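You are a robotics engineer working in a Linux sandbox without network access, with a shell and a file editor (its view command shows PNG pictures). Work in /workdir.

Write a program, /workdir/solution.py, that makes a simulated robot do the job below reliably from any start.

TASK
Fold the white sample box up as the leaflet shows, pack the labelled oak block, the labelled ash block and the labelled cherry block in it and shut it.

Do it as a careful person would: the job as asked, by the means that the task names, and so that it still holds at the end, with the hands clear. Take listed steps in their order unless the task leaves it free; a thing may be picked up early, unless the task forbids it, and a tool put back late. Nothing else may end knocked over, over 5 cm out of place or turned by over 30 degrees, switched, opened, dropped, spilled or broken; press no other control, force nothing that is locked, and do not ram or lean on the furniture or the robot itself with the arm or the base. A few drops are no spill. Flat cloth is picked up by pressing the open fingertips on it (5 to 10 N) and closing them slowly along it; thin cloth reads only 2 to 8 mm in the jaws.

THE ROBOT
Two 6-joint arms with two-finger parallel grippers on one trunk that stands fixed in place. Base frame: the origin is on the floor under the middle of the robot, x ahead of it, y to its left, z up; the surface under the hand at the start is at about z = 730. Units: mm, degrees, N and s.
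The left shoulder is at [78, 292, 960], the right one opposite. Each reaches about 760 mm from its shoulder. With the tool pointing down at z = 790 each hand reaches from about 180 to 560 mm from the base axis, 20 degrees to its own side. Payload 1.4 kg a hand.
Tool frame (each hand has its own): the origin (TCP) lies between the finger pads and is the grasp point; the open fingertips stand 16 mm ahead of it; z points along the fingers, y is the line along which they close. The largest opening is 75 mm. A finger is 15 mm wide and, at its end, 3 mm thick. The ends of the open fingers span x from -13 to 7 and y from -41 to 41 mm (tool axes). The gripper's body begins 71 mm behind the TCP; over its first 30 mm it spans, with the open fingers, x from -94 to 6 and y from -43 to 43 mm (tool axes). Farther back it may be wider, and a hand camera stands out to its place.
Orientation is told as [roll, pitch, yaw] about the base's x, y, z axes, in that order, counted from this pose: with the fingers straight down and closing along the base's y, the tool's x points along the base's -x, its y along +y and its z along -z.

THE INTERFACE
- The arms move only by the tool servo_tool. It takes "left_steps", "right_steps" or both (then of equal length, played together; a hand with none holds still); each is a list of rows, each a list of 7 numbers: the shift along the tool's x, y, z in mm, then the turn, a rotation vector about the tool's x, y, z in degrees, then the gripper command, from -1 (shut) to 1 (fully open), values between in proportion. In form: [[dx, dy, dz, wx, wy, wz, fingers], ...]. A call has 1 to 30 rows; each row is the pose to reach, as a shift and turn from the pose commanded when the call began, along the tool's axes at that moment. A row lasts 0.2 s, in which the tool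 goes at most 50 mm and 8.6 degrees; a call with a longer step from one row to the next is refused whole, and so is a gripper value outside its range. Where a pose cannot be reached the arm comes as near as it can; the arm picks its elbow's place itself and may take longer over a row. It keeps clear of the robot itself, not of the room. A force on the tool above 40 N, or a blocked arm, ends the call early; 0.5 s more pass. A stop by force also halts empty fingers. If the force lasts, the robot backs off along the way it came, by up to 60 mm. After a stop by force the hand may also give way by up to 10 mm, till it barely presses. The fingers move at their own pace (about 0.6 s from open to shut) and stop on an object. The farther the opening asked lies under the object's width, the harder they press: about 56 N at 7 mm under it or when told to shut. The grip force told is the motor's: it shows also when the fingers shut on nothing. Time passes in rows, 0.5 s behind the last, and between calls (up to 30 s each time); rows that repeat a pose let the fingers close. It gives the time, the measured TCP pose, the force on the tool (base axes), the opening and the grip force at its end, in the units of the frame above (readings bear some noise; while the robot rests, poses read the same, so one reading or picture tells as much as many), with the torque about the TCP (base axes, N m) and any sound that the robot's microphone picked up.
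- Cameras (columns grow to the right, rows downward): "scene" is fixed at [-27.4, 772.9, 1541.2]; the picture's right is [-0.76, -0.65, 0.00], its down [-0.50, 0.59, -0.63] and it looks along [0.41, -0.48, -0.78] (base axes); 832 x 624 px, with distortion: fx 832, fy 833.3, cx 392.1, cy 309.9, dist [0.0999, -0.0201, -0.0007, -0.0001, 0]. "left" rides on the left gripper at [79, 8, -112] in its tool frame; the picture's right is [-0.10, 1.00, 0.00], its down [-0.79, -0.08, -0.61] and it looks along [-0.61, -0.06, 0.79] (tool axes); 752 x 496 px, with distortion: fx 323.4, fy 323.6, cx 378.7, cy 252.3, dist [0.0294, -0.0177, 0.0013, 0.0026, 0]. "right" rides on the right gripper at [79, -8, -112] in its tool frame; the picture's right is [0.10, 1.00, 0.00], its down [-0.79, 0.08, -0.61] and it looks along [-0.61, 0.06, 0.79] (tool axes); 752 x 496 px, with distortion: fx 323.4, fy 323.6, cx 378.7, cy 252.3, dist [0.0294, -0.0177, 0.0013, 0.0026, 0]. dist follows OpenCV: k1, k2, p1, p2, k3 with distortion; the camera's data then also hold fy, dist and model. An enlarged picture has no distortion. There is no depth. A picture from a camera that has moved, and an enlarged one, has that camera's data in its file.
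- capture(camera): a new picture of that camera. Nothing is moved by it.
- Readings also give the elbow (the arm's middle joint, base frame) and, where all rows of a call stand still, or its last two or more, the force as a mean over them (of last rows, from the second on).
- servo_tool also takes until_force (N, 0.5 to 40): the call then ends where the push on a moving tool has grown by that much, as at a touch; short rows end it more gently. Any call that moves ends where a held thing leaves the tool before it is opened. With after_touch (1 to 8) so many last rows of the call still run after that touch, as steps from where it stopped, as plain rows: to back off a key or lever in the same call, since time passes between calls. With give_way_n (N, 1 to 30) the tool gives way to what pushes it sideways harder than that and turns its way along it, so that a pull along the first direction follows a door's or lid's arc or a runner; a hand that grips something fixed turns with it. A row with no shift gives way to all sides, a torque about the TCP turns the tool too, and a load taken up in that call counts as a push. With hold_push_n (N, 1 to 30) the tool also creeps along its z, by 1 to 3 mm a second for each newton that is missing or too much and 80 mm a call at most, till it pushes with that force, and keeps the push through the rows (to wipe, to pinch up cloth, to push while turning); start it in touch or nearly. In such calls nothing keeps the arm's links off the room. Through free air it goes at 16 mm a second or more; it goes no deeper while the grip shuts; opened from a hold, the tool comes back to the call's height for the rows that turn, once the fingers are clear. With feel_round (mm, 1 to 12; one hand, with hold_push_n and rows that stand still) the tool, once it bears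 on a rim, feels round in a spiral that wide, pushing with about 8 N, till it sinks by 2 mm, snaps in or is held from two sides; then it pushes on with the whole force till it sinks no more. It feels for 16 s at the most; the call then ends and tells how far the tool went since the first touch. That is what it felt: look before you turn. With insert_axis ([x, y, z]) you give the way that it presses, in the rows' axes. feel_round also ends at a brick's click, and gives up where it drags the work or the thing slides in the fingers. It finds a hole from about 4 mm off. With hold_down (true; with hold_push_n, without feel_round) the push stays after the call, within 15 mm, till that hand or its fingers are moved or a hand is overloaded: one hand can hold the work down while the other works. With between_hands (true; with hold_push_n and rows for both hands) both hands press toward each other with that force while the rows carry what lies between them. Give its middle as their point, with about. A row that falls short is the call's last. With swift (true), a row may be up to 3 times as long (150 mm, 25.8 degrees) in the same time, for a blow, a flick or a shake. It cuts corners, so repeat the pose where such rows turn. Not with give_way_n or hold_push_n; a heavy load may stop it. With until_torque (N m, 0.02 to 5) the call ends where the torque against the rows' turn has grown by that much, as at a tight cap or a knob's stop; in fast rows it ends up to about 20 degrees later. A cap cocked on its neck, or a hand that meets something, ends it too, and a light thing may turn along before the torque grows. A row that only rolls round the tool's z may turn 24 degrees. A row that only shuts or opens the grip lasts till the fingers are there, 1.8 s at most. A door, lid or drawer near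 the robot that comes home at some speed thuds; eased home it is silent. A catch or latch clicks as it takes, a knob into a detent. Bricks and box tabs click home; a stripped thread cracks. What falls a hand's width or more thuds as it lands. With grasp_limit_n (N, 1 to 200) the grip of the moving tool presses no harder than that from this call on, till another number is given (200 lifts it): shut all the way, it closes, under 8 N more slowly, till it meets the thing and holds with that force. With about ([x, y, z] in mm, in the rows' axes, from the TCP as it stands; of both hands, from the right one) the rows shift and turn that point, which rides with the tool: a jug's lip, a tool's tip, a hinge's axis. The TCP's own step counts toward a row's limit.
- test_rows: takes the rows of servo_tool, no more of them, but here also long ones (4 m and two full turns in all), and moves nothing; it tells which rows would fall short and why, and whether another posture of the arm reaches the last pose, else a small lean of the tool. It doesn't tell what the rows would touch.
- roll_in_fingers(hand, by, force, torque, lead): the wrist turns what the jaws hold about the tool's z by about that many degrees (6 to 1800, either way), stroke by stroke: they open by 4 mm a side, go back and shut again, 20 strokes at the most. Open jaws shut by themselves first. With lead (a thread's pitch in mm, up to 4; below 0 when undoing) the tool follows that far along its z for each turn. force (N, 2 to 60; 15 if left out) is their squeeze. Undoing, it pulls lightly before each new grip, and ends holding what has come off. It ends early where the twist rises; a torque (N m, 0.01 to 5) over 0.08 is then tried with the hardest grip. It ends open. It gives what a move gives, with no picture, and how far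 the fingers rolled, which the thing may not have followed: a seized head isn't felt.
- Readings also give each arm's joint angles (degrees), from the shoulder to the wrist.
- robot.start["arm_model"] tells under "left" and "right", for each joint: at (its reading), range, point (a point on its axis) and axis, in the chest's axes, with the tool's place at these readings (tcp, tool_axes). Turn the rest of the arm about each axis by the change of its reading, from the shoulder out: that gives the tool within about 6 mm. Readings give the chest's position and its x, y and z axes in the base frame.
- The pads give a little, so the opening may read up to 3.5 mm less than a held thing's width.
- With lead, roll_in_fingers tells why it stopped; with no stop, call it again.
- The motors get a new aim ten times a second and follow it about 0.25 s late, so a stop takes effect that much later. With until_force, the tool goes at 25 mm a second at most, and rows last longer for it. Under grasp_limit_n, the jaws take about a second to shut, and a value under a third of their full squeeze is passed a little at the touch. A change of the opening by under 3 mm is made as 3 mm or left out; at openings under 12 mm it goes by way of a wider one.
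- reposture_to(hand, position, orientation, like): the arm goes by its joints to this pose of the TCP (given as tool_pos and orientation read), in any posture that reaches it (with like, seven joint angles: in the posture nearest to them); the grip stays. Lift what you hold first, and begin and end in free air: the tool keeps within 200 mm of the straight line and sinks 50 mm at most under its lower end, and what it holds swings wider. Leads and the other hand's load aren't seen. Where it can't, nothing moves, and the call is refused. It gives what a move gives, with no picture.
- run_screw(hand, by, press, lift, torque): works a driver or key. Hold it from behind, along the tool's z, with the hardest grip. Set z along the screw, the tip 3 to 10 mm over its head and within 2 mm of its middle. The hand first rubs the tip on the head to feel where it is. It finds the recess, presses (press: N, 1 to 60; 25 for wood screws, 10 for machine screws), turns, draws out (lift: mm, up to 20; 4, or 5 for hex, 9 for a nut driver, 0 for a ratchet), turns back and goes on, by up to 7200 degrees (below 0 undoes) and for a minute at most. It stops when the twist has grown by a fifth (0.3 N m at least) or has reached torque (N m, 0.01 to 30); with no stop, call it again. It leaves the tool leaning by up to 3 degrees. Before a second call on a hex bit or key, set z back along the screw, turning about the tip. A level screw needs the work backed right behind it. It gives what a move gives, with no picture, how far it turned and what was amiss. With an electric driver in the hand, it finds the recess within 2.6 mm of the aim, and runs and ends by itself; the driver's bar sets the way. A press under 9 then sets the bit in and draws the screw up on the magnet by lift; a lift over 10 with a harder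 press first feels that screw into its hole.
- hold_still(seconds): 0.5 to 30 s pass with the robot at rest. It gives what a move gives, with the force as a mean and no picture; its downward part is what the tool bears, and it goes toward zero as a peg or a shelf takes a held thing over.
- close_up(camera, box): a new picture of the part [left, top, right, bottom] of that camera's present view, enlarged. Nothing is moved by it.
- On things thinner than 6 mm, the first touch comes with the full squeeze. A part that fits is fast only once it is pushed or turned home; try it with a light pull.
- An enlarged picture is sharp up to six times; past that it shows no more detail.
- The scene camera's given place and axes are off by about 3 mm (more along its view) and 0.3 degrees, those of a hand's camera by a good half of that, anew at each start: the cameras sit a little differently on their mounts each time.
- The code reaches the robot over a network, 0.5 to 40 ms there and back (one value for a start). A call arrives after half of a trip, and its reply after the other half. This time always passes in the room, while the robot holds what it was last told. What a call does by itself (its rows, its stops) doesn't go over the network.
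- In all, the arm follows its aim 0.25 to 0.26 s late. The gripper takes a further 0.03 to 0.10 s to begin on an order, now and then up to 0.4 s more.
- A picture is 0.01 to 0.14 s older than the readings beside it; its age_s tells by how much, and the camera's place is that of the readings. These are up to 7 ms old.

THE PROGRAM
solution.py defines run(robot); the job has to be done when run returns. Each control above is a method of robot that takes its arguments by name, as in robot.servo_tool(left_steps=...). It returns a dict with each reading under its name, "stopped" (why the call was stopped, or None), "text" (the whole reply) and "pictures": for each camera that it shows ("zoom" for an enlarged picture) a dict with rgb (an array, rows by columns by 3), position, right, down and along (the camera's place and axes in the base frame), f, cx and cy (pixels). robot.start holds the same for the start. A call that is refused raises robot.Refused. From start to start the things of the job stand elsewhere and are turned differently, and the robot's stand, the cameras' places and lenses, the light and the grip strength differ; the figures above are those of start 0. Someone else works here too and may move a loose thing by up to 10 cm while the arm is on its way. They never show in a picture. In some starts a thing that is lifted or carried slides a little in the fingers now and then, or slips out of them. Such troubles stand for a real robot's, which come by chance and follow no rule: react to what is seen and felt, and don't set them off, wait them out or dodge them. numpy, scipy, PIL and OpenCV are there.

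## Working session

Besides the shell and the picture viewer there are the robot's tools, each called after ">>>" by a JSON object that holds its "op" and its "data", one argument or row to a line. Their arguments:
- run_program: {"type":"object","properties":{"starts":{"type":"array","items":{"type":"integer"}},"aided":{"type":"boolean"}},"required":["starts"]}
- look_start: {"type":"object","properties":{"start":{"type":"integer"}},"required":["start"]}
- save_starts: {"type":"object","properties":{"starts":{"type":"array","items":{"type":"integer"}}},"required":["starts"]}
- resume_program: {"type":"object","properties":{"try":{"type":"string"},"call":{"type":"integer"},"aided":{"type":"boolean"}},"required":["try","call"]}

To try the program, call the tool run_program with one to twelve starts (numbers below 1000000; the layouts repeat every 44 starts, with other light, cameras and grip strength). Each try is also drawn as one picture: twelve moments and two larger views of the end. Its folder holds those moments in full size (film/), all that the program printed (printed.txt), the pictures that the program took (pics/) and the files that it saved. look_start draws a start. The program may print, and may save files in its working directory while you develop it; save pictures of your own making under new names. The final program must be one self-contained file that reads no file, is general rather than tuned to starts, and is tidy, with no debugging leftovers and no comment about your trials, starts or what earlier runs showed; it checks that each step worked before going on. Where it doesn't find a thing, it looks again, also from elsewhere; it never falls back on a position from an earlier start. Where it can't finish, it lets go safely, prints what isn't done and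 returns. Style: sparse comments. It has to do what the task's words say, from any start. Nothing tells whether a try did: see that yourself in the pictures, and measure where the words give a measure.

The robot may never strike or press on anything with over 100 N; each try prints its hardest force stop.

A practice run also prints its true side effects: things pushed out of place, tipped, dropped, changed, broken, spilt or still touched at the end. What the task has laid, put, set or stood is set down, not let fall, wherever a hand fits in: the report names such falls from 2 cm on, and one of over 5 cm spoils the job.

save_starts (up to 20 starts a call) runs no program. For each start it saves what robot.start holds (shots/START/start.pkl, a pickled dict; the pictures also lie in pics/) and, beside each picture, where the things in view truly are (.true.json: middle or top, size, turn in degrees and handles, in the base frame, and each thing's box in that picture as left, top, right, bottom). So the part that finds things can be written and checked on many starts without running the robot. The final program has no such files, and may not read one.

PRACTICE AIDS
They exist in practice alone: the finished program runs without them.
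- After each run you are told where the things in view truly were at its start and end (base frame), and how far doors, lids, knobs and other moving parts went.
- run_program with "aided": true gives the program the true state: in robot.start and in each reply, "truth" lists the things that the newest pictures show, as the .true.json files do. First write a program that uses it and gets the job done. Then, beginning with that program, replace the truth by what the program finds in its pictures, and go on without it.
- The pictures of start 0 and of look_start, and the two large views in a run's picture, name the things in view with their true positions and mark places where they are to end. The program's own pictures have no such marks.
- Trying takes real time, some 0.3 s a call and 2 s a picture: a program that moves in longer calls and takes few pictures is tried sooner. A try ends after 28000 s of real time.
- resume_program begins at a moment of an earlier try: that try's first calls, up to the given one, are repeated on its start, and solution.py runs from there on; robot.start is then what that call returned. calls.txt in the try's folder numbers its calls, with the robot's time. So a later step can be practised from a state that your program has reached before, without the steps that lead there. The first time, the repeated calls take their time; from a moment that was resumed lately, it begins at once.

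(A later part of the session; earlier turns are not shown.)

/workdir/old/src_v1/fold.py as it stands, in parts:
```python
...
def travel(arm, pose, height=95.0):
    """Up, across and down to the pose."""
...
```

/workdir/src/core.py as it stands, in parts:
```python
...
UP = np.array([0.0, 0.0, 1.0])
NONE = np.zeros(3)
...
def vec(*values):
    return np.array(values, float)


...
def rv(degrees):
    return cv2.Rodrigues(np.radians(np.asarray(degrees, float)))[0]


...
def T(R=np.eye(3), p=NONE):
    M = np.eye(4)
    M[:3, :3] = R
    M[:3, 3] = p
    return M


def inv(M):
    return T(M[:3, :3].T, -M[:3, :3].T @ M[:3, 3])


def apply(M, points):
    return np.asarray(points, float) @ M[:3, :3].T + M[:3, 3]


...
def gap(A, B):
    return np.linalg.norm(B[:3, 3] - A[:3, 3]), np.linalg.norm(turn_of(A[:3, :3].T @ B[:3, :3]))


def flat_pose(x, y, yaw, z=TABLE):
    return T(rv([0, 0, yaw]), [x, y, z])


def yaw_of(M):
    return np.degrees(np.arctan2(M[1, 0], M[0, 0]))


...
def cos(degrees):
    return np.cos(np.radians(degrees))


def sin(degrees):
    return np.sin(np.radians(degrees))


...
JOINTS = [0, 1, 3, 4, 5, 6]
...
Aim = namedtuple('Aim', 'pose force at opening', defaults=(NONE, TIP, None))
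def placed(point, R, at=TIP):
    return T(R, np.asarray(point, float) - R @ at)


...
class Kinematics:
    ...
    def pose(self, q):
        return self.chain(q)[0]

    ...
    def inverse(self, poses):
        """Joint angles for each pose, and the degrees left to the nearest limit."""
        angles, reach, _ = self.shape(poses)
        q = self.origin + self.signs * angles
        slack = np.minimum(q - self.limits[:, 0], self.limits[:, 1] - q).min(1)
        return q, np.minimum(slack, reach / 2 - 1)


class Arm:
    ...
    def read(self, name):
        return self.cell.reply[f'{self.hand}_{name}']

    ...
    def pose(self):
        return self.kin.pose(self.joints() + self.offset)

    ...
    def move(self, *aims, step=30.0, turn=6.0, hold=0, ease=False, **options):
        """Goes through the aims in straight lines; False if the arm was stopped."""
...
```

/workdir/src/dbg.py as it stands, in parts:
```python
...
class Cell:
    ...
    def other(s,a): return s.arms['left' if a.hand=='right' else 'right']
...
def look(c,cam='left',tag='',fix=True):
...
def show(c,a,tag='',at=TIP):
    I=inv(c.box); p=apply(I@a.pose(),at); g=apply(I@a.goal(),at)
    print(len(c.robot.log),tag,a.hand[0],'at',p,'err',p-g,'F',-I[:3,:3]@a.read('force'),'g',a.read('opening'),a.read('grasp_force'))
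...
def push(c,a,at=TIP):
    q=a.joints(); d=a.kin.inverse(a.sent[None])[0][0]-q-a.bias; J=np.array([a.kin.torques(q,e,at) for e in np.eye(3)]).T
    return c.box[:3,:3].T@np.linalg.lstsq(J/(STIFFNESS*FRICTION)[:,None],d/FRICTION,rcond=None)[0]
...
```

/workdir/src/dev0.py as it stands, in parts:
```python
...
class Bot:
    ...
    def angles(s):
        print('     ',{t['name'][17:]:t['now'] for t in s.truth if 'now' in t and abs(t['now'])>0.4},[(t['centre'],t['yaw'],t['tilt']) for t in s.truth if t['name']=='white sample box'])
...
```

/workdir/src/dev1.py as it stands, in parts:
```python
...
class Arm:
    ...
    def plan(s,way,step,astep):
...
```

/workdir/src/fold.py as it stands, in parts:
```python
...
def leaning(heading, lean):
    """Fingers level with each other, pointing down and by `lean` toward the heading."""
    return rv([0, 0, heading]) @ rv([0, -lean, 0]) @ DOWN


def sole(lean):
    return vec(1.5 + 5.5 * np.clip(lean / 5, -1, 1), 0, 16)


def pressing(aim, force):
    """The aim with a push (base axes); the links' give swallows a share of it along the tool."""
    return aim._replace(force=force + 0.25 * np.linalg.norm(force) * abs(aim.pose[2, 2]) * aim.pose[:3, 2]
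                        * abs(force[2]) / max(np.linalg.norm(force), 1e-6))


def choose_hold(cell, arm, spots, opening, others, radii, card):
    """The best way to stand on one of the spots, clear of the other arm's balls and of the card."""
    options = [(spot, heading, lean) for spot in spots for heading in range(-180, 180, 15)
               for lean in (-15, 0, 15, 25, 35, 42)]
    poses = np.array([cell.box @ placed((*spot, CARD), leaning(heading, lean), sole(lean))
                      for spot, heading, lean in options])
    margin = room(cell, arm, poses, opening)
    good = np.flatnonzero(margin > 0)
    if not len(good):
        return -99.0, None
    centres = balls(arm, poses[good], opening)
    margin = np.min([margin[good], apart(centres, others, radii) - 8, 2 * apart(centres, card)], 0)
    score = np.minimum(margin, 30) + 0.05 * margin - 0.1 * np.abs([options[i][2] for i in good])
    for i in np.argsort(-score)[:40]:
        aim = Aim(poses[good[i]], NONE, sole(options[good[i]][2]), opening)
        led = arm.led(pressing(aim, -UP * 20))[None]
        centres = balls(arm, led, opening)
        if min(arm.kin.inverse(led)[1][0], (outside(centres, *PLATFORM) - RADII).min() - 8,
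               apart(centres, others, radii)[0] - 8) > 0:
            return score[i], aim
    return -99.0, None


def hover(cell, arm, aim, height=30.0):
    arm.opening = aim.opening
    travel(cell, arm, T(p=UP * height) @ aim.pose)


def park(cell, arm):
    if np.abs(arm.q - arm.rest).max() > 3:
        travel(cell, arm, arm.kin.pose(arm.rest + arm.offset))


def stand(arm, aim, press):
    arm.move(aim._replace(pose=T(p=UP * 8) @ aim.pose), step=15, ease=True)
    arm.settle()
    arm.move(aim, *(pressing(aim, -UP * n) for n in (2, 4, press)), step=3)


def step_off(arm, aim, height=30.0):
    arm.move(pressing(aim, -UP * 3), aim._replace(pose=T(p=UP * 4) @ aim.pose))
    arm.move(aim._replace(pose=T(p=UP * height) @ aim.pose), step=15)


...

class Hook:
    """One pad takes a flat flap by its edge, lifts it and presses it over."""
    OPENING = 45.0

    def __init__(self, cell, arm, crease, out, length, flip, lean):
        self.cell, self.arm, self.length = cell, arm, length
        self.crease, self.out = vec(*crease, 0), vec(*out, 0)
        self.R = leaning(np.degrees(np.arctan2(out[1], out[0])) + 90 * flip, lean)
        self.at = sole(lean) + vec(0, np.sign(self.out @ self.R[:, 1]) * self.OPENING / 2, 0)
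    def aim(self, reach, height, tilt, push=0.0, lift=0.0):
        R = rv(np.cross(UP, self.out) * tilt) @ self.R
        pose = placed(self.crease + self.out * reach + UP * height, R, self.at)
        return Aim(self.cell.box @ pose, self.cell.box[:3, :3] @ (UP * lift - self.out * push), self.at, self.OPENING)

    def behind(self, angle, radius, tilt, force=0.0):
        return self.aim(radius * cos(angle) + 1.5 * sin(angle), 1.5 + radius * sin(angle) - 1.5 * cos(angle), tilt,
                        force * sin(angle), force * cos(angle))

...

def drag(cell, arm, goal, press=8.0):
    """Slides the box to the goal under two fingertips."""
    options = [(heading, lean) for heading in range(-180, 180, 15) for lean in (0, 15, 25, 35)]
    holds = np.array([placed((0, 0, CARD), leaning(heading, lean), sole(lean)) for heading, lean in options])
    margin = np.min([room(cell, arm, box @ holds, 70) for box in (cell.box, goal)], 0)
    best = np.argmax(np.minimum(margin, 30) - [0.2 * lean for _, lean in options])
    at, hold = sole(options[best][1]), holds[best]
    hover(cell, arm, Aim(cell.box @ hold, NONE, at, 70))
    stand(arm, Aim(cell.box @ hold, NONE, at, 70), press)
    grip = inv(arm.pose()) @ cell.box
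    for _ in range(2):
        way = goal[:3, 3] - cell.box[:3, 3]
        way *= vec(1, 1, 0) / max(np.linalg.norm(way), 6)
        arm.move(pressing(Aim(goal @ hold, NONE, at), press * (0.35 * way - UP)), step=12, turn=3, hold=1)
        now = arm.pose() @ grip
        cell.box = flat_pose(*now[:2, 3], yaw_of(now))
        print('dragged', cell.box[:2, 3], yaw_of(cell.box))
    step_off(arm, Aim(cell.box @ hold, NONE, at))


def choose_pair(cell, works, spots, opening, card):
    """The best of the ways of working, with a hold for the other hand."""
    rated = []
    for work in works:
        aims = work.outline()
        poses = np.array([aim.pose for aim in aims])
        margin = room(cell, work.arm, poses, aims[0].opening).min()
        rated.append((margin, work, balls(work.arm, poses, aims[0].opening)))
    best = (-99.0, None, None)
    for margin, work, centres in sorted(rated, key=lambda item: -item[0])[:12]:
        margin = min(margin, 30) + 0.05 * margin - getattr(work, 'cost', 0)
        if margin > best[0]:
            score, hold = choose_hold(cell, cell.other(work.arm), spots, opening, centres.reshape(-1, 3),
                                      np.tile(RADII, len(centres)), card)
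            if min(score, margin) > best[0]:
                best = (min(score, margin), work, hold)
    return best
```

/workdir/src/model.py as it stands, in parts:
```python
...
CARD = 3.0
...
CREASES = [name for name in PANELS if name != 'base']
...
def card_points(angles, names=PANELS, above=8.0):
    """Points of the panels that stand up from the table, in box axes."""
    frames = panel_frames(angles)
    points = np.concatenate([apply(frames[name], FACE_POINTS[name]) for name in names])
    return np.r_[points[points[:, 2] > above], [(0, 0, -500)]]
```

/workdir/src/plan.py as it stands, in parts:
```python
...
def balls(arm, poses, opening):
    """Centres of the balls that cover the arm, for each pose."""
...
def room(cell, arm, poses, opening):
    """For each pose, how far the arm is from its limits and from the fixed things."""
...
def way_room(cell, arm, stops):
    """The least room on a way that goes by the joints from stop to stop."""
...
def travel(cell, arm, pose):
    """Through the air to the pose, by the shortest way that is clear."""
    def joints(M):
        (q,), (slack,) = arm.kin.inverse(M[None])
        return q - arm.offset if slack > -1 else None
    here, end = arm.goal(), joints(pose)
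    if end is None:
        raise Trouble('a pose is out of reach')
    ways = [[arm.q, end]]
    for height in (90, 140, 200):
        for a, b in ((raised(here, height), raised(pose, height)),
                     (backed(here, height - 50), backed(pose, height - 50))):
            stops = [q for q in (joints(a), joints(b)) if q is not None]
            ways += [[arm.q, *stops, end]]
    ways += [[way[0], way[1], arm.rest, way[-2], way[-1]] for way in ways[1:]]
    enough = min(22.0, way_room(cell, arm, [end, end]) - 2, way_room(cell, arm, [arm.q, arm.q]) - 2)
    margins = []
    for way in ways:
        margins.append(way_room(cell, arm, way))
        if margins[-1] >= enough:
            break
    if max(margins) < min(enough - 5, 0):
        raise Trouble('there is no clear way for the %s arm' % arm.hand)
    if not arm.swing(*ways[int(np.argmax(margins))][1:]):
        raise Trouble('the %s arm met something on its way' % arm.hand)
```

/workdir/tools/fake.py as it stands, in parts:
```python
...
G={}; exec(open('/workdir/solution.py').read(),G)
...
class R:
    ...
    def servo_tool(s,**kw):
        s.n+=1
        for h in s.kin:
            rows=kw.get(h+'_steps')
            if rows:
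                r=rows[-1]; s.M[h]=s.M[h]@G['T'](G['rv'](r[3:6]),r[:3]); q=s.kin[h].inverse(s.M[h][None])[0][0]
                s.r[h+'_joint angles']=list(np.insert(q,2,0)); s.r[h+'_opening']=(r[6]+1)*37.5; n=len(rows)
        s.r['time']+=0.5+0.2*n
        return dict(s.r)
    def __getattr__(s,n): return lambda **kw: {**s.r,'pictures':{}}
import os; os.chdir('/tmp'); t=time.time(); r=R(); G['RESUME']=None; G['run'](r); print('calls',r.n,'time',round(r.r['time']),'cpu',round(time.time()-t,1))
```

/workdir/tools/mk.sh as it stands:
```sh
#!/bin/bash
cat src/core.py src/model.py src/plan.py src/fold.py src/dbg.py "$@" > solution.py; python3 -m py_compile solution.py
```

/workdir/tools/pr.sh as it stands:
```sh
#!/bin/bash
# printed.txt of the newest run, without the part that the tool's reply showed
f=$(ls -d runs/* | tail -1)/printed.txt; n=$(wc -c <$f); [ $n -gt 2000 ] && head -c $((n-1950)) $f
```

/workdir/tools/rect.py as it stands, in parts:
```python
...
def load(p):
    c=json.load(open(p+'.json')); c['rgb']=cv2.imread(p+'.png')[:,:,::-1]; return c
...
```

```bash
cd /workdir
cat > tools/maps.py <<'EOF'
for f in('core','model','plan','fold','dbg'): exec(open(f'/workdir/src/{f}.py').read())
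import sys,time
class Rb: pass
def cell():
    r=Rb(); r.start=pickle.load(open('/workdir/shots/0/start.pkl','rb')); c=Cell(r); c.obstacles={}
    for a in c.arms.values(): a.offset*=0
    return c
EOF
cat > /tmp/t.py <<'EOF'
exec(open('/workdir/tools/maps.py').read())
c=cell()
def outline(self):
    L=self.length; W=lambda aim,w:aim._replace(pose=aim.pose@T(p=vec(0,np.sign(self.at[1])*(45-w)/2,0)),opening=w)
    return [self.aim(L+9,0,6),self.aim(L+9,35,6),W(self.behind(90,34,5),30),W(self.behind(150,32,5),30)]
Hook.outline=outline
def flap(name,crease,out,L,offs,spots,angles):
    works=[]
    for a in c.arms.values():
        for s in offs:
            for flip in (1,-1):
                for lean in (0,-10,10):
                    works.append(Hook(c,a,vec(*crease)+s*vec(-out[1],out[0]),out,L,flip,lean)); works[-1].cost=abs(lean)/2+abs(s)/20
    card=apply(c.box,np.concatenate([card_points({**angles,name:x}) for x in (60,100,150)]))
    sc,h,hold=choose_pair(c,works,spots,30,card)
    if h is None: return '   --      '
    p=apply(inv(c.box)@hold.pose,hold.at); return '%3d%s%4d/%4d'%(sc,h.arm.hand[0],h.crease[1] if out[0] else h.crease[0],p[1])
done={n:90 for n in CREASES if n not in('back','lid','tuck','wing+','wing-')}
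base=[(u,v) for u in (-25,0,25) for v in (-50,0,50)]; lid=[(u,v) for u in (-35,0,35) for v in (165,200,235)]
jobs={'side+':((96.5,0),(1,0),47,(-60,-30,0,30,60),base,{}),'side-':((-96.5,0),(-1,0),47,(-60,-30,0,30,60),base,{'side+':85}),
'wing+':((92.2,230),(1,0),39.5,(-30,0,30),lid,done),'wing-':((-92.2,230),(-1,0),39.5,(-30,0,30),lid,{**done,'wing+':90}),'tuck':((0,297.2),(0,1),39,(-50,0,50),lid,{**done,'wing+':90,'wing-':90})}
for n in sys.argv[1:]:
    print(n)
    for y in ((240,170,100) if n[0]=='s' else (130,60)):
        for yaw in (-25,0,25):
            row=[]
            for x in (350,390,430,470): c.box=flat_pose(x,y,yaw); row.append(flap(n,*jobs[n]))
            print(y,'%3d'%yaw,' | '.join(row),flush=True)
EOF
(time python3 /tmp/t.py side+ side- > /tmp/a.txt) 2>&1 | grep real & python3 /tmp/t.py wing+ wing- tuck > /tmp/b.txt; wait; cat /tmp/a.txt /tmp/b.txt
```

```text
real	1m2.601s
side+
240 -25  25l  30/ -49 |  11l -60/   0 | -11l -30/ -49 | -38l  60/ -49
240   0  27l  60/ -50 |  28l  60/ -50 |   3l   0/ -50 | -38l   0/ -50
240  25  25l -30/  50 |  25l  60/ -49 |  23l  60/ -49 |  15l  60/ -50
170 -25  20l  30/ -50 |   8l -30/ -50 | -23l -60/ -49 | -55l   0/ -49
170   0  27l  60/ -50 |  28l  60/ -50 |   0l  60/ -50 | -41l  60/ -50
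170  25  27l -30/  50 |  25l -30/  49 |  12l  60/ -49 |   2l  60/ -49
100 -25  23r -60/  50 | -10r -60/  50 | -45r -60/  49 | -64r -60/  50
100   0  25l  60/ -50 |  28l  60/ -50 |  -5l  60/ -50 | -46l  60/ -50
100  25  25l -30/  50 |  24l  60/ -49 |  23l  60/ -49 | -14l  60/ -49
side-
240 -25  23l  60/ -49 |  28l  60/ -50 |  27l  60/ -50 |  26l  30/ -49
240   0  -6l  30/ -49 |  28l  60/ -50 |  27l  60/ -50 |   7l  60/ -50
240  25  -7r -60/  50 | -31l  60/ -50 | -24l  60/ -49 | -29l  60/ -50
170 -25  23l  60/ -50 |  29l  60/ -50 |  29l  60/ -49 |  28l  60/ -50
170   0  -6l  30/ -50 |  -1l  60/ -50 |  24l  60/ -50 |  24l  60/ -49
170  25  -4r -60/  50 |  -2r -60/  50 | -11l  60/ -49 | -12l  60/ -50
100 -25  23l  60/ -50 |  30l  60/ -49 |  30l  60/ -50 |  29l  60/ -50
100   0 -11l  60/ -50 |   3l  60/ -50 |   6l  30/ -50 |   4r -60/  50
100  25   6r -60/  50 |   9r -60/  50 |  10r -60/  50 |  11l  60/ -50
wing+
130 -25    --       |    --       |    --       |    --      
130   0   7l 230/ 164 |  -3l 200/ 165 |    --       |    --      
130  25  21l 230/ 165 |  27l 230/ 164 |  27l 260/ 164 |  20l 260/ 164
60 -25  -3l 200/ 164 | -35l 260/ 164 | -67l 230/ 165 |    --      
60   0  28l 260/ 165 |  27l 260/ 165 |  14l 230/ 165 | -26l 230/ 165
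60  25  25l 260/ 165 |  27l 260/ 200 |  28l 260/ 165 |  27l 260/ 165
wing-
130 -25    --       |    --       |    --       |    --      
130   0   0l 260/ 165 |  -3l 260/ 165 |    --       |    --      
130  25 -44l 230/ 165 | -38l 230/ 164 | -29l 200/ 164 | -11l 230/ 165
60 -25  27l 230/ 165 |  12l 260/ 164 |  -3l 260/ 165 |    --      
60   0   7l 230/ 165 |  25l 260/ 165 |   0l 260/ 165 |  -3l 260/ 165
60  25 -44l 230/ 165 | -28l 230/ 164 | -15l 260/ 165 | -11l 260/ 164
tuck
130 -25    --       |    --       |    --       |    --      
130   0   7l  50/ 164 |  -3l  50/ 165 |    --       |    --      
130  25  11l  50/ 165 |  27l  50/ 165 |  27l  50/ 165 |  20l  50/ 164
60 -25  24l  50/ 164 |  10l -50/ 164 |   0l -50/ 165 |    --      
60   0  28l  50/ 165 |  28l  50/ 165 |  27l  50/ 165 |  17l   0/ 165
60  25  11l  50/ 165 |  28l  50/ 164 |  28l  50/ 165 |  28l  50/ 164
```

```bash
cd /workdir && python3 - <<'EOF'
s=open('src/fold.py').read()
a=s.index('class Hook:'); b=s.index('def drag(')
s=s[:a]+'''class Flap:
    """A way for one hand to fold a flap that lies flat: jaws across the crease, the outer pad on the flap."""

    def __init__(self, cell, arm, crease, out, length, flip, lean):
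        self.cell, self.arm, self.length = cell, arm, length
        self.crease, self.out, self.lean = vec(*crease, 0), vec(*out, 0), lean
        self.R = leaning(np.degrees(np.arctan2(out[1], out[0])) + 90 * flip, lean)
        self.outer = np.sign(self.out @ self.R[:, 1])
        self.radius = length - 13

    def aim(self, reach, height, tilt, width, push=0.0, lift=0.0, finger=1):
        """The outer (or inner) fingertip `reach` beyond the crease, the tool leaning outward by `tilt`."""
        at = sole(self.lean) + vec(0, finger * self.outer * width / 2, 0)
        pose = placed(self.crease + self.out * reach + UP * height, rv(np.cross(UP, self.out) * tilt) @ self.R, at)
        return Aim(self.cell.box @ pose, self.cell.box[:3, :3] @ (UP * lift - self.out * push), at, width)

    def tip(self, finger=1):
        """Where that fingertip is: its reach and height."""
        at = sole(self.lean) + vec(0, finger * self.outer * self.arm.read('opening') / 2, 0)
        p = apply(inv(self.cell.box) @ self.arm.pose(), at) - self.crease
        return p @ self.out, p[2]

    def straddle(self, inset, tilt, width, lift=0.0, press=0.0, opening=None):
        aim = self.aim(-inset, CARD + lift, -tilt, width, finger=-1)
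        return pressing(aim._replace(opening=width if opening is None else opening), -UP * press)

    def behind(self, angle, moment=0.0):
        r = self.radius
        return self.aim(r * cos(angle) + 1.5 * sin(angle), 1.5 + r * sin(angle) - 1.5 * cos(angle), 5, 30,
                        moment / r * sin(angle), moment / r * cos(angle))

    def outline(self):
        L = self.length
        return [self.aim(L + 9, 0, 6, 60), self.aim(L + 9, 35, 6, 60), self.behind(90), self.behind(150)]

    def pinch_up(self, tilt=20, press=20.0, squeeze=11.0):
        """Squeezes the flap's edge against the inner finger's foothold and tips it up, so that it stays ajar."""
        arm, L, level = self.arm, self.length, -2.8
        inset = min(30.0, 69 - L)
        stand(arm, self.straddle(inset, level, 75), press)
        arm.move(self.straddle(inset, level, 70, press=press, opening=0), hold=4, grasp_limit_n=squeeze)
        width = arm.read('opening')
        inset = width - L
        show(self.cell, arm, 'shut', self.straddle(inset, level, width).at)
        aims = []
        for t in range(2, tilt + 1, 2):
            width = inset * cos(t) + np.sqrt(L ** 2 - (inset * sin(t)) ** 2)
            aims.append(self.straddle(inset, t + level, width, press=press, opening=0))
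        arm.move(*aims)
        show(self.cell, arm, 'top %.1f' % width, aims[-1].at); look(self.cell, arm.hand, fix=False)
        arm.move(self.straddle(inset, t + level, width, press=12, opening=0),
                 self.straddle(inset, t + level, width, lift=2, opening=0))
        arm.move(self.straddle(inset + 4, t + level, 75, lift=6), self.straddle(inset - 4, 0, 75, lift=22))

    def lift_over(self, ajar, over, moment):
        """Hooks the flap that stands ajar and bends it far enough for it to spring back upright."""
        arm, L = self.arm, self.length
        stand(arm, self.aim(L + 9, 0, 6, 60), 4)
        arm.move(self.aim(L + 9, 0, 6, 60, 0, -2), self.aim(L, 0, 6, 60, 2, -2), self.aim(L, 0, 6, 60, 7, -2), step=4)
        print('  edge', np.round(self.tip(), 1))
        aims = []
        for a in (ajar + 3, ajar + 7, ajar + 12, 30, 37, 45, 55):
            below = L * sin(ajar) + (a - ajar) * 0.1
            aims.append(self.aim(L * cos(a) + 1.5 * sin(a), L * sin(a) - below, 6, 60, min(7, 1.2 * moment / L / sin(a))))
        arm.move(*aims)
        print('  55', np.round(self.tip(), 1), push(self.cell, arm, aims[-1].at)); look(self.cell, arm.hand, fix=False)
        last = 55
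        for goal in (100, over, over):
            arm.move(*[self.behind(a, moment) for a in np.linspace(last, goal, 6)[1:]])
            reach, height = self.tip()
            angle, last = np.degrees(np.arctan2(height - 1.5, reach)) + 2.5, goal
            print('  at', goal, round(angle), round(np.hypot(reach, height)), round(moment), push(self.cell, arm, self.behind(goal).at)); look(self.cell, arm.hand, fix=False)
            if goal == over and angle > over - 5:
                break
            moment += np.radians(goal - angle) * self.radius ** 2 * (0.2 + 0.7 * cos(angle) ** 2) * 0.7
        arm.move(*[self.behind(a, m) for a, m in zip(np.linspace(over, 80, 5)[1:], moment * vec(0.5, 0.2, 0, 0))],
                 self.aim(22, self.radius, 5, 30))
        arm.move(self.aim(22, 70, 5, 30), step=15)


class Ear:
    """A way for shut fingertips to push an ear round the end of its side wall."""
    RADIUS, HEIGHT, MOMENT = 44.0, 22.0, 50.0

    def __init__(self, cell, arm, side, end, heading, lean):
        self.cell, self.arm, self.side, self.end = cell, arm, side, end
        self.R = leaning(heading, lean)

    def aim(self, angle, push=0.0, rise=0.0):
        radial = vec(-self.side * sin(angle), self.end * cos(angle), 0)
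        ahead = vec(-self.side * cos(angle), -self.end * sin(angle), 0)
        half = 14 * abs(ahead @ self.R[:, 0]) + 5 * abs(ahead @ self.R[:, 1]) + 1.5
        point = vec(96.5 * self.side, 83.2 * self.end, self.HEIGHT + 19 + rise) + self.RADIUS * radial - half * ahead
        at = vec(-7, 0, -3)
        return Aim(self.cell.box @ placed(point, self.R, at), self.cell.box[:3, :3] @ ahead * push, at, 0.0)

    def outline(self):
        return [self.aim(-25, rise=40), self.aim(-25), self.aim(45), self.aim(100), self.aim(155), self.aim(70, rise=40)]

    def fold(self, over):
        arm = self.arm
        arm.move(self.aim(-25), step=15)
        arm.move(*[self.aim(a, self.MOMENT / self.RADIUS * (a > 0)) for a in np.linspace(-10, over, 14)], hold=1)
        show(self.cell, arm, 'ear', self.aim(0).at); look(self.cell, arm.hand, fix=False)
        arm.move(*[self.aim(a) for a in np.linspace(over, 70, 6)[1:]], self.aim(70, rise=40), step=15)


'''+s[b:]
s=s.replace("margin = room(cell, work.arm, poses, aims[0].opening).min()\n        rated.append((margin, work, balls(work.arm, poses, aims[0].opening)))",
"margin = room(cell, work.arm, poses, aims[0].opening).min()\n        rated.append((margin, work, np.concatenate([balls(work.arm, a.pose[None], a.opening) for a in aims])))")
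s=s.replace("for margin, work, centres in sorted(rated, key=lambda item: -item[0])[:12]:","for margin, work, centres in sorted(rated, key=lambda item: item[1].cost - min(item[0], 30))[:24]:").replace("getattr(work, 'cost', 0)","work.cost")
open('src/fold.py','w').write(s)
EOF
cat > exp/lib.py <<'EOF'
BASE=[(u,v) for u in (-25,0,25) for v in (-45,0,45)]
def tell(c,sc,w,hold): print('score',round(sc),w.arm.hand,getattr(w,'crease',''),w.R[:,0].round(1),'hold',apply(inv(c.box)@hold.pose,hold.at),(inv(c.box)@hold.pose)[:3,2])
def flap(c,name,crease,out,L,offs,spots,over,moment):
    def ways(leans):
        works=[]
        for a in c.arms.values():
            for s in offs:
                for flip in (1,-1):
                    for lean in leans:
                        works.append(Flap(c,a,vec(*crease)+s*vec(-out[1],out[0]),out,L,flip,lean)); works[-1].cost=abs(lean)/2+abs(s)/20
        return works
    card=apply(c.box,np.concatenate([card_points({**c.angles,name:x}) for x in (60,100,150)]))
    sc,h,hold=choose_pair(c,ways((0,-10,10)),spots,30,card); tell(c,sc,h,hold)
    a=h.arm; b=c.other(a); park(c,b)
    p=max((w for w in ways((0,)) if w.arm is a),key=lambda w:min(25,room(c,a,np.array([w.straddle(22,t,70).pose for t in (-3,20)]),75).min())-w.cost-10*(w.outer!=h.outer))
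    hover(c,a,p.straddle(22,-2.8,75)); p.pinch_up(); look(c,a.hand)
    hover(c,a,h.outline()[0]); hover(c,b,hold); stand(b,hold,20)
    h.lift_over(c.angles[name],over,moment); step_off(b,hold,45); look(c,a.hand)
def ear(c,side,end,over=160):
    name=('front' if end<0 else 'back')+' ear'+('+' if side>0 else '-'); works=[]
    for a in c.arms.values():
        for heading in range(-180,180,20):
            for lean in (0,15): works.append(Ear(c,a,side,end,heading,lean)); works[-1].cost=lean/3
    card=apply(c.box,np.concatenate([card_points({**c.angles,name:x}) for x in (0,60,100,150)]))
    sc,e,hold=choose_pair(c,works,BASE,30,card); tell(c,sc,e,hold); a=e.arm; b=c.other(a)
    park(c,a); hover(c,b,hold); stand(b,hold,10); a.opening=0; travel(c,a,e.aim(-25,rise=40).pose); e.fold(over); step_off(b,hold,45); look(c,a.hand)
EOF
cat > exp/e12.py <<'EOF'
def main(c):
    L=c.arms['left']; park(c,c.arms['right'])
    drag(c,L,flat_pose(388,215,0)); look(c,'left')
    flap(c,'side+',(96.5,0),(1,0),47,(-60,-30,0,30,60),BASE,155,190)
    flap(c,'side-',(-96.5,0),(-1,0),47,(-60,-30,0,30,60),BASE,155,190)
    for side,end in ((1,1),(-1,1),(1,-1),(-1,-1)): ear(c,side,end)
    for a in c.arms.values(): park(c,a)
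    look(c,((0,0,20),170))
EOF
tools/mk.sh exp/lib.py exp/e12.py && python3 tools/fake.py 2>&1| grep -v "err\|^[0-9]* *$\|^  "
```

```text
dragged [413.8 201.8] -0.4862550171222652
dragged [366.4 226.4] 1.2491523153283741
score 27 left [96.5 60.   0. ] [-0. -1.  0.] hold [-25. -45.   3.] [ 0.6  0.3 -0.7]
score 8 left [-96.5   0.    0. ] [-0. -1.  0.] hold [ 25. -45.   3.] [-0.2  0.6 -0.7]
score 28 left  [-0.9  0.3  0. ] hold [-25. -45.   3.] [ 0.5  0.5 -0.7]
score 27 left  [-0.2 -1.   0. ] hold [ 25. -45.   3.] [ 0.3  0.5 -0.8]
score 27 left  [0.2 1.  0. ] hold [-25.  45.   3.] [ 0.3  0.6 -0.7]
score 19 right  [-0.2 -1.  -0.3] hold [25. 45.  3.] [ 0.1 -0.2 -1. ]
Traceback (most recent call last):
Trouble: there is no clear way for the right arm
```

```bash
cd /workdir && python3 - <<'EOF'
s=open('src/plan.py').read()
s=s.replace('''    ways += [[way[0], way[1], arm.rest, way[-2], way[-1]] for way in ways[1:]]
''','''    plain, dice = ways[1:], np.random.default_rng(0)
    for i in range(150):
        way = plain[i % len(plain)]
        middle = (way[1] + way[-2] + arm.rest * i / 75) / (2 + i / 75) + dice.normal(0, 8 + i / 8, 6)
        if np.all(np.abs(middle - arm.kin.limits.mean(1)) < np.ptp(arm.kin.limits, axis=1) / 2 - 4):
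            ways.append([way[0], way[1], middle, way[-2], way[-1]])
''')
s=s.replace("enough = min(22.0,","enough = min(16.0,")
s=s.replace('''    for way in ways:
        margins.append(way_room(cell, arm, way))
        if margins[-1] >= enough:
            break
''','''    for i, way in enumerate(ways):
        margins.append(way_room(cell, arm, way))
        if max(margins) >= enough - i / 25:
            break
''')
open('src/plan.py','w').write(s)
EOF
sed -i 's/flat_pose(388,215,0)/flat_pose(388,240,0)/' exp/e12.py; sed -i 's/    grip = inv(arm.pose()) @ cell.box/    grip = inv(arm.pose()) @ cell.box/' src/fold.py
python3 - <<'EOF'
s=open('/workdir/tools/fake.py').read()
s=s.replace("s.r[h+'_joint angles']=list(np.insert(q,2,0));","q=s.cell.arms[h].q if hasattr(s,'cell') else q; s.r[h+'_joint angles']=list(np.insert(q,2,0));")
s=s.replace("import os;","C=G['Cell']; i0=C.__init__\ndef init(c,*a,**k): i0(c,*a,**k); R.cell=c\nC.__init__=init\nimport os;")
open('/workdir/tools/fake.py','w').write(s)
EOF
tools/mk.sh exp/lib.py exp/e12.py && python3 tools/fake.py 2>&1| grep -v "err\|^[0-9]* *$\|^  "
```

```text
dragged [388. 240.] -4.518635131908044e-09
dragged [388. 240.] -4.5186073739147225e-09
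score 17 left [96.5 60.   0. ] [-0. -1.  0.] hold [-25. -45.   3.] [ 0.6  0.3 -0.7]
score 28 left [-96.5  60.    0. ] [-0. -1.  0.] hold [ 25. -45.   3.] [ 0.3  0.5 -0.8]
score 28 left  [ 0.2 -1.   0. ] hold [-25. -45.   3.] [ 0.4  0.4 -0.8]
score 28 left  [-0.2 -1.   0. ] hold [ 25. -45.   3.] [ 0.3  0.5 -0.8]
score 5 left  [0.5 0.9 0. ] hold [-25.  45.   3.] [ 0.3  0.6 -0.7]
score -4 right  [-0.5 -0.8 -0.3] hold [25. 45.  3.] [ 0.1 -0.2 -1. ]
Traceback (most recent call last):
Trouble: there is no clear way for the right arm
```

```bash
cd /workdir && sed -i 's/sc,e,hold=choose_pair(c,works,BASE,30,card)/sc,e,hold=choose_pair(c,works,[(0,0),(-60,-165),(0,-165),(60,-165),(0,180)],30,card)/; s/for lean in (0,15): works.append(Ear/for lean in (0,): works.append(Ear/' exp/lib.py; tools/mk.sh exp/lib.py exp/e12.py && python3 tools/fake.py 2>&1| grep -v "err\|^[0-9]* *$\|^  "
```

```text
dragged [388. 240.] -4.518635131908044e-09
dragged [388. 240.] -4.5186073739147225e-09
score 17 left [96.5 60.   0. ] [-0. -1.  0.] hold [-25. -45.   3.] [ 0.6  0.3 -0.7]
score 28 left [-96.5  60.    0. ] [-0. -1.  0.] hold [ 25. -45.   3.] [ 0.3  0.5 -0.8]
score 33 left  [-0.2 -1.   0. ] hold [ -60. -165.    3.] [ 0.  0. -1.]
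score 33 left  [-0.2  1.   0. ] hold [ -60. -165.    3.] [ 0.  0. -1.]
score 27 left  [-0.2 -1.   0. ] hold [ -60. -165.    3.] [ 0.2  0.6 -0.7]
score 24 left  [-0.5 -0.9  0. ] hold [  60. -165.    3.] [-0.2  0.6 -0.7]
calls 95 time 227 cpu 2.4
```

>>> {"op": "run_program", "data": {
  "starts": [0],
  "aided": true
}}

```text
start 0: the program crashed; ended at 106 s after 59 calls; force stops 0; side effects: none; picture: runs/024_start0/film.png
truly, at the start (base frame, mm): white sample box middle [336.0, 246.0, 731.0], turned -7.0 degrees; labelled oak block middle [517.0, -143.0, 751.0], turned 71.0 degrees; white sample box inside top [336.0, 248.0, 733.0], turned -7.0 degrees; labelled ash block middle [441.0, -117.0, 751.0], turned 71.0 degrees; labelled cherry block middle [366.0, -90.0, 751.0], turned 71.0 degrees; order board middle [441.0, -117.0, 736.0], turned 71.0 degrees; white sample box inner wall middle [317.0, 82.0, 731.0], turned to 0.0 degrees (shut 90.0, open 0.0); white sample box front wall middle [324.0, 136.0, 731.0], turned to -0.0 degrees (shut 90.0, open 0.0); white sample box wall top middle [320.0, 109.0, 731.0], turned to -0.0 degrees (shut 90.0, open 0.0); white sample box left front ear middle [204.0, 148.0, 731.0], turned to -0.0 degrees (shut 90.0, open 0.0); white sample box left side middle [216.0, 260.0, 731.0], turned to 0.0 degrees (shut 90.0, open 0.0); white sample box right front ear middle [443.0, 121.0, 731.0], turned to -0.0 degrees (shut 90.0, open 0.0); white sample box right side middle [456.0, 232.0, 731.0], turned to 0.0 degrees (shut 90.0, open 0.0); white sample box back wall middle [349.0, 356.0, 731.0], turned to -0.0 degrees (shut 90.0, open 0.0); white sample box left back ear middle [229.0, 369.0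, 731.0], turned to 0.0 degrees (shut 90.0, open 0.0); white sample box right back ear middle [469.0, 342.0, 731.0], turned to 0.0 degrees (shut 90.0, open 0.0)
truly, at the end (base frame, mm): white sample box middle [339.0, 236.0, 732.0], turned 5.0 degrees; labelled oak block middle [517.0, -143.0, 751.0], turned 71.0 degrees; white sample box inside top [339.0, 237.0, 733.0], turned 5.0 degrees; labelled ash block middle [441.0, -117.0, 751.0], turned 71.0 degrees; labelled cherry block middle [366.0, -90.0, 751.0], turned 71.0 degrees; white sample box left side middle [219.0, 225.0, 736.0], turned to 9.9 degrees (shut 90.0, open 0.0); white sample box left front ear middle [229.0, 113.0, 736.0], turned to 0.5 degrees (shut 90.0, open 0.0); white sample box left back ear middle [209.0, 335.0, 736.0], turned to 0.0 degrees (shut 90.0, open 0.0); white sample box front wall middle [349.0, 125.0, 732.0], turned to 0.4 degrees (shut 90.0, open 0.0); white sample box wall top middle [351.0, 98.0, 732.0], turned to -0.0 degrees (shut 90.0, open 0.0); white sample box inner wall middle [354.0, 71.0, 732.0], turned to 0.0 degrees (shut 90.0, open 0.0); white sample box back wall middle [329.0, 346.0, 731.0], turned to -0.0 degrees (shut 90.0, open 0.0); white sample box right side middle [459.0, 247.0, 735.0], turned to 7.4 degrees (shut 90.0, open 0.0); white sample box left lid wing middle [209.0, 444.0, 732.0], turned to 0.0 degrees (shut 90.0, open 0.0); white sample box right front ear middle [469.0, 135.0, 735.0], turned to -0.0 degrees (shut 90.0, open 0.0); white sample box lid middle [319.0, 451.0, 731.0], turned to 0.0 degrees (shut 90.0, open 0.0)
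truly, parts that move: white sample box inner wall turns from 90 (shut) to 0 (open) degrees: 0 at the start, 0 to 0 on the way, 0 at the end; white sample box front wall turns from 90 (shut) to 0 (open) degrees: -0 at the start, -0 to 0.5 on the way, 0.4 at the end; white sample box wall top turns from 90 (shut) to 0 (open) degrees: -0 at the start, -0 to -0 on the way, -0 at the end; white sample box left front ear turns from 90 (shut) to 0 (open) degrees: -0 at the start, -0 to 0.5 on the way, 0.5 at the end; white sample box left side turns from 90 (shut) to 0 (open) degrees: 0 at the start, 0 to 9.9 on the way, 9.9 at the end; white sample box right front ear turns from 90 (shut) to 0 (open) degrees: -0 at the start, -0 to -0 on the way, -0 at the end; white sample box right side turns from 90 (shut) to 0 (open) degrees: 0 at the start, 0 to 22.7 on the way, 7.4 at the end; white sample box back wall turns from 90 (shut) to 0 (open) degrees: -0 at the start, -0.8 to -0 on the way, -0 at the end
dge [34.7 -1.2]
  55 [-1.7 15.8] [-2.6 -0.8  2.2]
35  +side=23 front=0 -side=1 back=-1 -fe=0 ([342.0, 237.0, 733.0], 5.0, 1)
  at 100 154 60 190 [-0.1  0.8 -0.2]
37  front=0 +side=7 -side=1 -fe=0 ([340.0, 237.0, 732.0], 5.0, 0)
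  at 155 63 64 -387 [-0.7  0.6  1.5]
39  front=0 +side=7 -side=1 -fe=0 ([340.0, 237.0, 732.0], 5.0, 0)
  at 155 163 38 64 [-0.5  0.7 -1.4]
41  +side=7 front=0 -side=1 -fe=0 ([340.0, 237.0, 732.0], 5.0, 0)
46  front=0 +side=7 -side=1 -fe=0 ([341.0, 236.0, 732.0], 5.0, 0)
score -16 left [-96.5  30.    0. ] [0. 1. 0.] hold [ 25. -45.   3.] [-0.2  0.6 -0.7]
  !! 52 None {'left hand out of reach, approached as far as the arm can': "row 6 (row 6: the arm would meet the robot's body; short by 9.0 mm and 2.0 degrees)"}
  !! 53 None {'left hand out of reach, approached as far as the arm can': "row 3 (row 3: the arm would meet the robot's body; short by 6.0 mm and 1.0 degrees)"}
53 shut l at [-80.2 -58.6   0.9] err [0. 0. 0.] F [ 3.1 -1.6 -8.9] g 67.4 7.8
  !! 54 None {'left hand out of reach, approached as far as the arm can': "row 3 (row 3: the arm would meet the robot's body; short by 9.0 mm and 2.0 degrees)"}
54 top 65.6 l at [-81.5 -58.3   0.6] err [0. 0. 0.] F [  3.2  -1.9 -14.1] g 67.4 7.4
55  -fe=0 -side=3 front=0 +side=7 ([340.0, 236.0, 731.0], 5.0, 0)
58  -fe=0 -side=10 +side=7 ([339.0, 236.0, 732.0], 5.0, 0)
  !! 59 None {'left hand out of reach, approached as far as the arm can': "row 2 (row 2: the arm would meet the robot's body; short by 19.0 mm and 1.0 degrees)"}
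Traceback (most recent call last):
  File "solution.py", line 747, in run
    try: main(Cell(spy,RESUME))
         ~~~~^^^^^^^^^^^^^^^^^^
  File "solution.py", line 779, in main
    flap(c,'side-',(-96.5,0),(-1,0),47,(-60,-30,0,30,60),BASE,155,190)
    ~~~~^^^^^^^^^^^^^^^^^^^^^^^^^^^^^^^^^^^^^^^^^^^^^^^^^^^^^^^^^^^^^^
  File "solution.py", line 765, in flap
    hover(c,a,h.outline()[0]); hover(c,b,hold); stand(b,hold,20)
    ~~~~~^^^^^^^^^^^^^^^^^^^^
  File "solution.py", line 520, in hover
    travel(cell, arm, T(p=UP * height) @ aim.pose)
    ~~~~~~^^^^^^^^^^^^^^^^^^^^^^^^^^^^^^^^^^^^^^^^
  File "solution.py", line 476, in travel
    raise Trouble('the %s arm met something on its way' % arm.hand)
<run_path>.Trouble: the left arm met something on its way
```

```bash
cd /workdir && tools/pr.sh
```

```text
dragged [394.  234.8] 0.5056955422019422
dragged [391.5 235.7] 0.5041877570080995
11   ([376.0, 241.0, 732.0], -3.0, 0)
score 24 left [96.5 60.   0. ] [-0. -1.  0.] hold [-25. -45.   3.] [ 0.6  0.3 -0.7]
18 shut l at [76.9  3.2 -2.3] err [ 1.4  3.2 -5.2] F [ -2.6  -0.9 -19.3] g 67.9 14.4
19 top 66.1 l at [69.4  4.8 -3.6] err [-6.2  4.8 -6.6] F [  0.1  -0.3 -18.3] g 47.6 0.1
20  +side=7 ([376.0, 242.0, 731.0], -3.0, 0)
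23  +side=7 ([379.0, 241.0, 732.0], -3.0, 0)
  !! 28 stopped in row 17 (right hand): the arm was blocked (hand on something outside); the commanded pose is now the measured one {}
  edge [34.7 -1.2]
  55 [-1.7 15.8] [-2.6 -0.8  2.2]
35  +side=23 front=0 -side=1 back=-1 -fe=0 ([342.0, 237.0, 733.0], 5.0, 1)
  at 100 154 60 190 [-0.1  0.8 -0.2]
37  front=0 +side=7 -side=1 -fe=0 ([340.0, 237.0, 732.0], 5.0, 0)
  at 155 63 64 -387 [-0.7  0.6  1.5]
39  front=0 +side=7 -side=1 -fe=0 ([340.0, 237.0, 732.0], 5.0, 0)
  at 155 163 38 64 [-0.5  0.7 -1.4]
41  +side=7 front=0 -side=1 -fe=0 ([340.0, 237.0, 732.0], 5.0, 0)
46  front=0 +side=7 -side=1 -fe=0 ([341.0, 236.0, 732.0], 5.0, 0)
score -16 left [-96.5  30.    0. ] [0. 1. 0.] hold 
```

```bash
cd /workdir && cat > /tmp/t.py <<'EOF'
exec(open('/workdir/tools/maps.py').read())
c=cell()
for run in sorted(glob.glob('runs/0[12]*')):
    try: L=pickle.load(open(run+'/log.pkl','rb'))
    except: continue
    best=(0,)
    for i,d in enumerate(L):
        if 'arms' not in d: break
        for h in('left','right'):
            a=c.arms[h]; q=np.array(d[h+'_joint angles'])[JOINTS]; S=d['arms'][h]['sent']; g=gap(a.kin.pose(q),S); lead=a.kin.inverse(S[None])[0][0]-q
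            if d.get('stopped') and 'blocked' in d['stopped'] and h in d['stopped']: print(run,i+1,d['stopped'][:22],np.round(g),lead)
            elif not d.get('stopped') and g[0]>best[0] and not any('reach' in k for k in d): best=(g[0],g[1],i+1,h,lead)
    if len(best)>1: print('   ok',run,np.round(best[:2]),best[2:])
EOF
python3 /tmp/t.py
```

```text
Traceback (most recent call last):
  File "/tmp/t.py", line 10, in <module>
    a=c.arms[h]; q=np.array(d[h+'_joint angles'])[JOINTS]; S=d['arms'][h]['sent']; g=gap(a.kin.pose(q),S); lead=a.kin.inverse(S[None])[0][0]-q
                            ~^^^^^^^^^^^^^^^^^^^
KeyError: 'left_joint angles'
```

```bash
cd /workdir && sed -i "s/        if 'arms' not in d: break/        if 'arms' not in d or 'left_joint angles' not in d: continue/" /tmp/t.py && python3 /tmp/t.py
```

```text
   ok runs/013_start0 [112.  21.] (11, 'left', array([ 0.4,  4.6,  3.5, 12.4, -4.8,  2.7]))
   ok runs/014_start0 [110.  21.] (40, 'left', array([ 0.6,  4.1,  4.1, 11.5, -5.1,  3.1]))
runs/015_start0 22 stopped in row 10 (lef [177.  35.] [ 0.5  5.7  5.8 22.2 -6.9  5.3]
runs/015_start0 33 stopped in row 10 (lef [139.  26.] [ 0.   5.8  5.4 14.  -5.1  3.7]
   ok runs/015_start0 [89. 19.] (97, 'left', array([  1.1,   4.1,  -0.2, -19.7,  -7.4,   4.5]))
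runs/016_start0 10 stopped in row 4 (left [ 4. 13.] [  3.9  -9.5  12.  -14.3   4.9   4.2]
runs/016_start0 18 stopped in row 6 (left [ 3. 10.] [  3.3  -6.7   9.1 -11.3   3.6   3.6]
runs/016_start0 26 stopped in row 6 (left [5. 7.] [ 2.5 -4.9  7.5 -9.2  2.9  2.7]
   ok runs/016_start0 [100.  14.] (42, 'right', array([ 0. ,  5.4,  3.6,  4.2,  6.8, -1.6]))
   ok runs/017_start0 [97. 18.] (19, 'left', array([ 0.3,  4.3,  3.8,  9.2, -3.9,  2.6]))
   ok runs/018_start0 [89. 15.] (20, 'left', array([-0.5,  4.8,  3.6,  5.3,  7.6, -3.1]))
   ok runs/020_start0 [7. 1.] (11, 'left', array([ 0.1, -1. ,  0.3, -0.5, -0.1, -0.4]))
   ok runs/021_start0 [124.  17.] (6, 'right', array([0.5, 8.6, 4.3, 4.2, 1. , 0.3]))
   ok runs/022_start0 [128.  21.] (30, 'right', array([-0.4,  6.6,  3.4, 10.6,  0.5,  0.5]))
runs/023_start0 33 stopped in row 3 (left [105.  21.] [-0.1  3.8  2.1 14.   4.1 -3. ]
runs/023_start0 42 stopped in row 19 (lef [81. 15.] [ 0.1  3.2  2.4  9.2  2.  -2. ]
   ok runs/023_start0 [85. 16.] (31, 'left', array([-0.3,  3. ,  2.8,  9.4,  3.3, -1.9]))
runs/024_start0 28 stopped in row 17 (rig [176.  28.] [-1.1  9.7  4.4 13.5 -4.9  0.2]
   ok runs/024_start0 [74. 13.] (19, 'left', array([-0.1,  4.7,  2.6,  4.2,  5. , -1. ]))
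```

```bash
cd /workdir && python3 - <<'EOF'
s=open('src/fold.py').read()
s=s.replace('''        led = arm.led(pressing(aim, -UP * 20))[None]
''','''        press = min(20.0, 15 * 120 / gap(aim.pose, arm.led(pressing(aim, -UP * 15)))[0])
        aim = aim._replace(force=-UP * press)
        led = arm.led(pressing(aim, aim.force))[None]
''')
s=s.replace('''def stand(arm, aim, press):
    arm.move(aim._replace''','''def stand(arm, aim, press, sideways=NONE):
    aim = aim._replace(force=NONE)
    arm.move(aim._replace''')
s=s.replace("arm.move(aim, *(pressing(aim, -UP * n) for n in (2, 4, press)), step=3)","arm.move(aim, *(pressing(aim, -UP * n) for n in (2, 4, 8 if press > 8 else press)), pressing(aim, sideways - UP * press), step=3)")
s=s.replace("aim._replace(pose=T(p=UP * 4) @ aim.pose))\n    arm.move(aim._replace(pose=T(p=UP * height) @ aim.pose), step=15)","Aim(T(p=UP * 4) @ aim.pose, at=aim.at))\n    arm.move(Aim(T(p=UP * height) @ aim.pose, at=aim.at), step=15)")
s=s.replace("tilt=20, press=20.0, squeeze=11.0","tilt=16, press=20.0, squeeze=13.0")
s=s.replace("self.aim(L, 0, 6, 60, 7, -2), step=4)","self.aim(L, 0, 6, 60, 6, -2), step=4)").replace("min(7, 1.2","min(6, 1.2")
s=s.replace("print('dragged', cell.box[:2, 3], yaw_of(cell.box))","print('dragged', cell.box[:2, 3], round(yaw_of(cell.box)), push(cell, arm, at)); look(cell, arm.hand, fix=False)")
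open('src/fold.py','w').write(s)
s=open('exp/lib.py').read()
s=s.replace("stand(b,hold,20)","stand(b,hold,-hold.force[2],c.box[:3,:3]@vec(*out,0)*2.5)").replace("[:3,2])","[:3,2],hold.force[2].round())")
s=s.replace("def flap(","""def place(c,a,goal):
    for _ in range(3):
        if gap(c.box,goal)[0]<7 and gap(c.box,goal)[1]<3: break
        drag(c,a,goal); look(c,a.hand)
def flap(""")
open('exp/lib.py','w').write(s)
EOF
sed -i "s/drag(c,L,flat_pose(388,240,0)); look(c,'left')/place(c,L,flat_pose(388,238,0))/" exp/e12.py;  tools/mk.sh exp/lib.py exp/e12.py && python3 tools/fake.py 2>&1| grep -v "err\|^[0-9]* *$\|^  " | tail -3
```

```text
score 27 left  [-0.2 -1.   0. ] hold [ -60. -165.    3.] [ 0.2  0.6 -0.7] -19.0
score 24 left  [-0.5 -0.9  0. ] hold [  60. -165.    3.] [-0.2  0.6 -0.7] -20.0
calls 95 time 225 cpu 2.4
```

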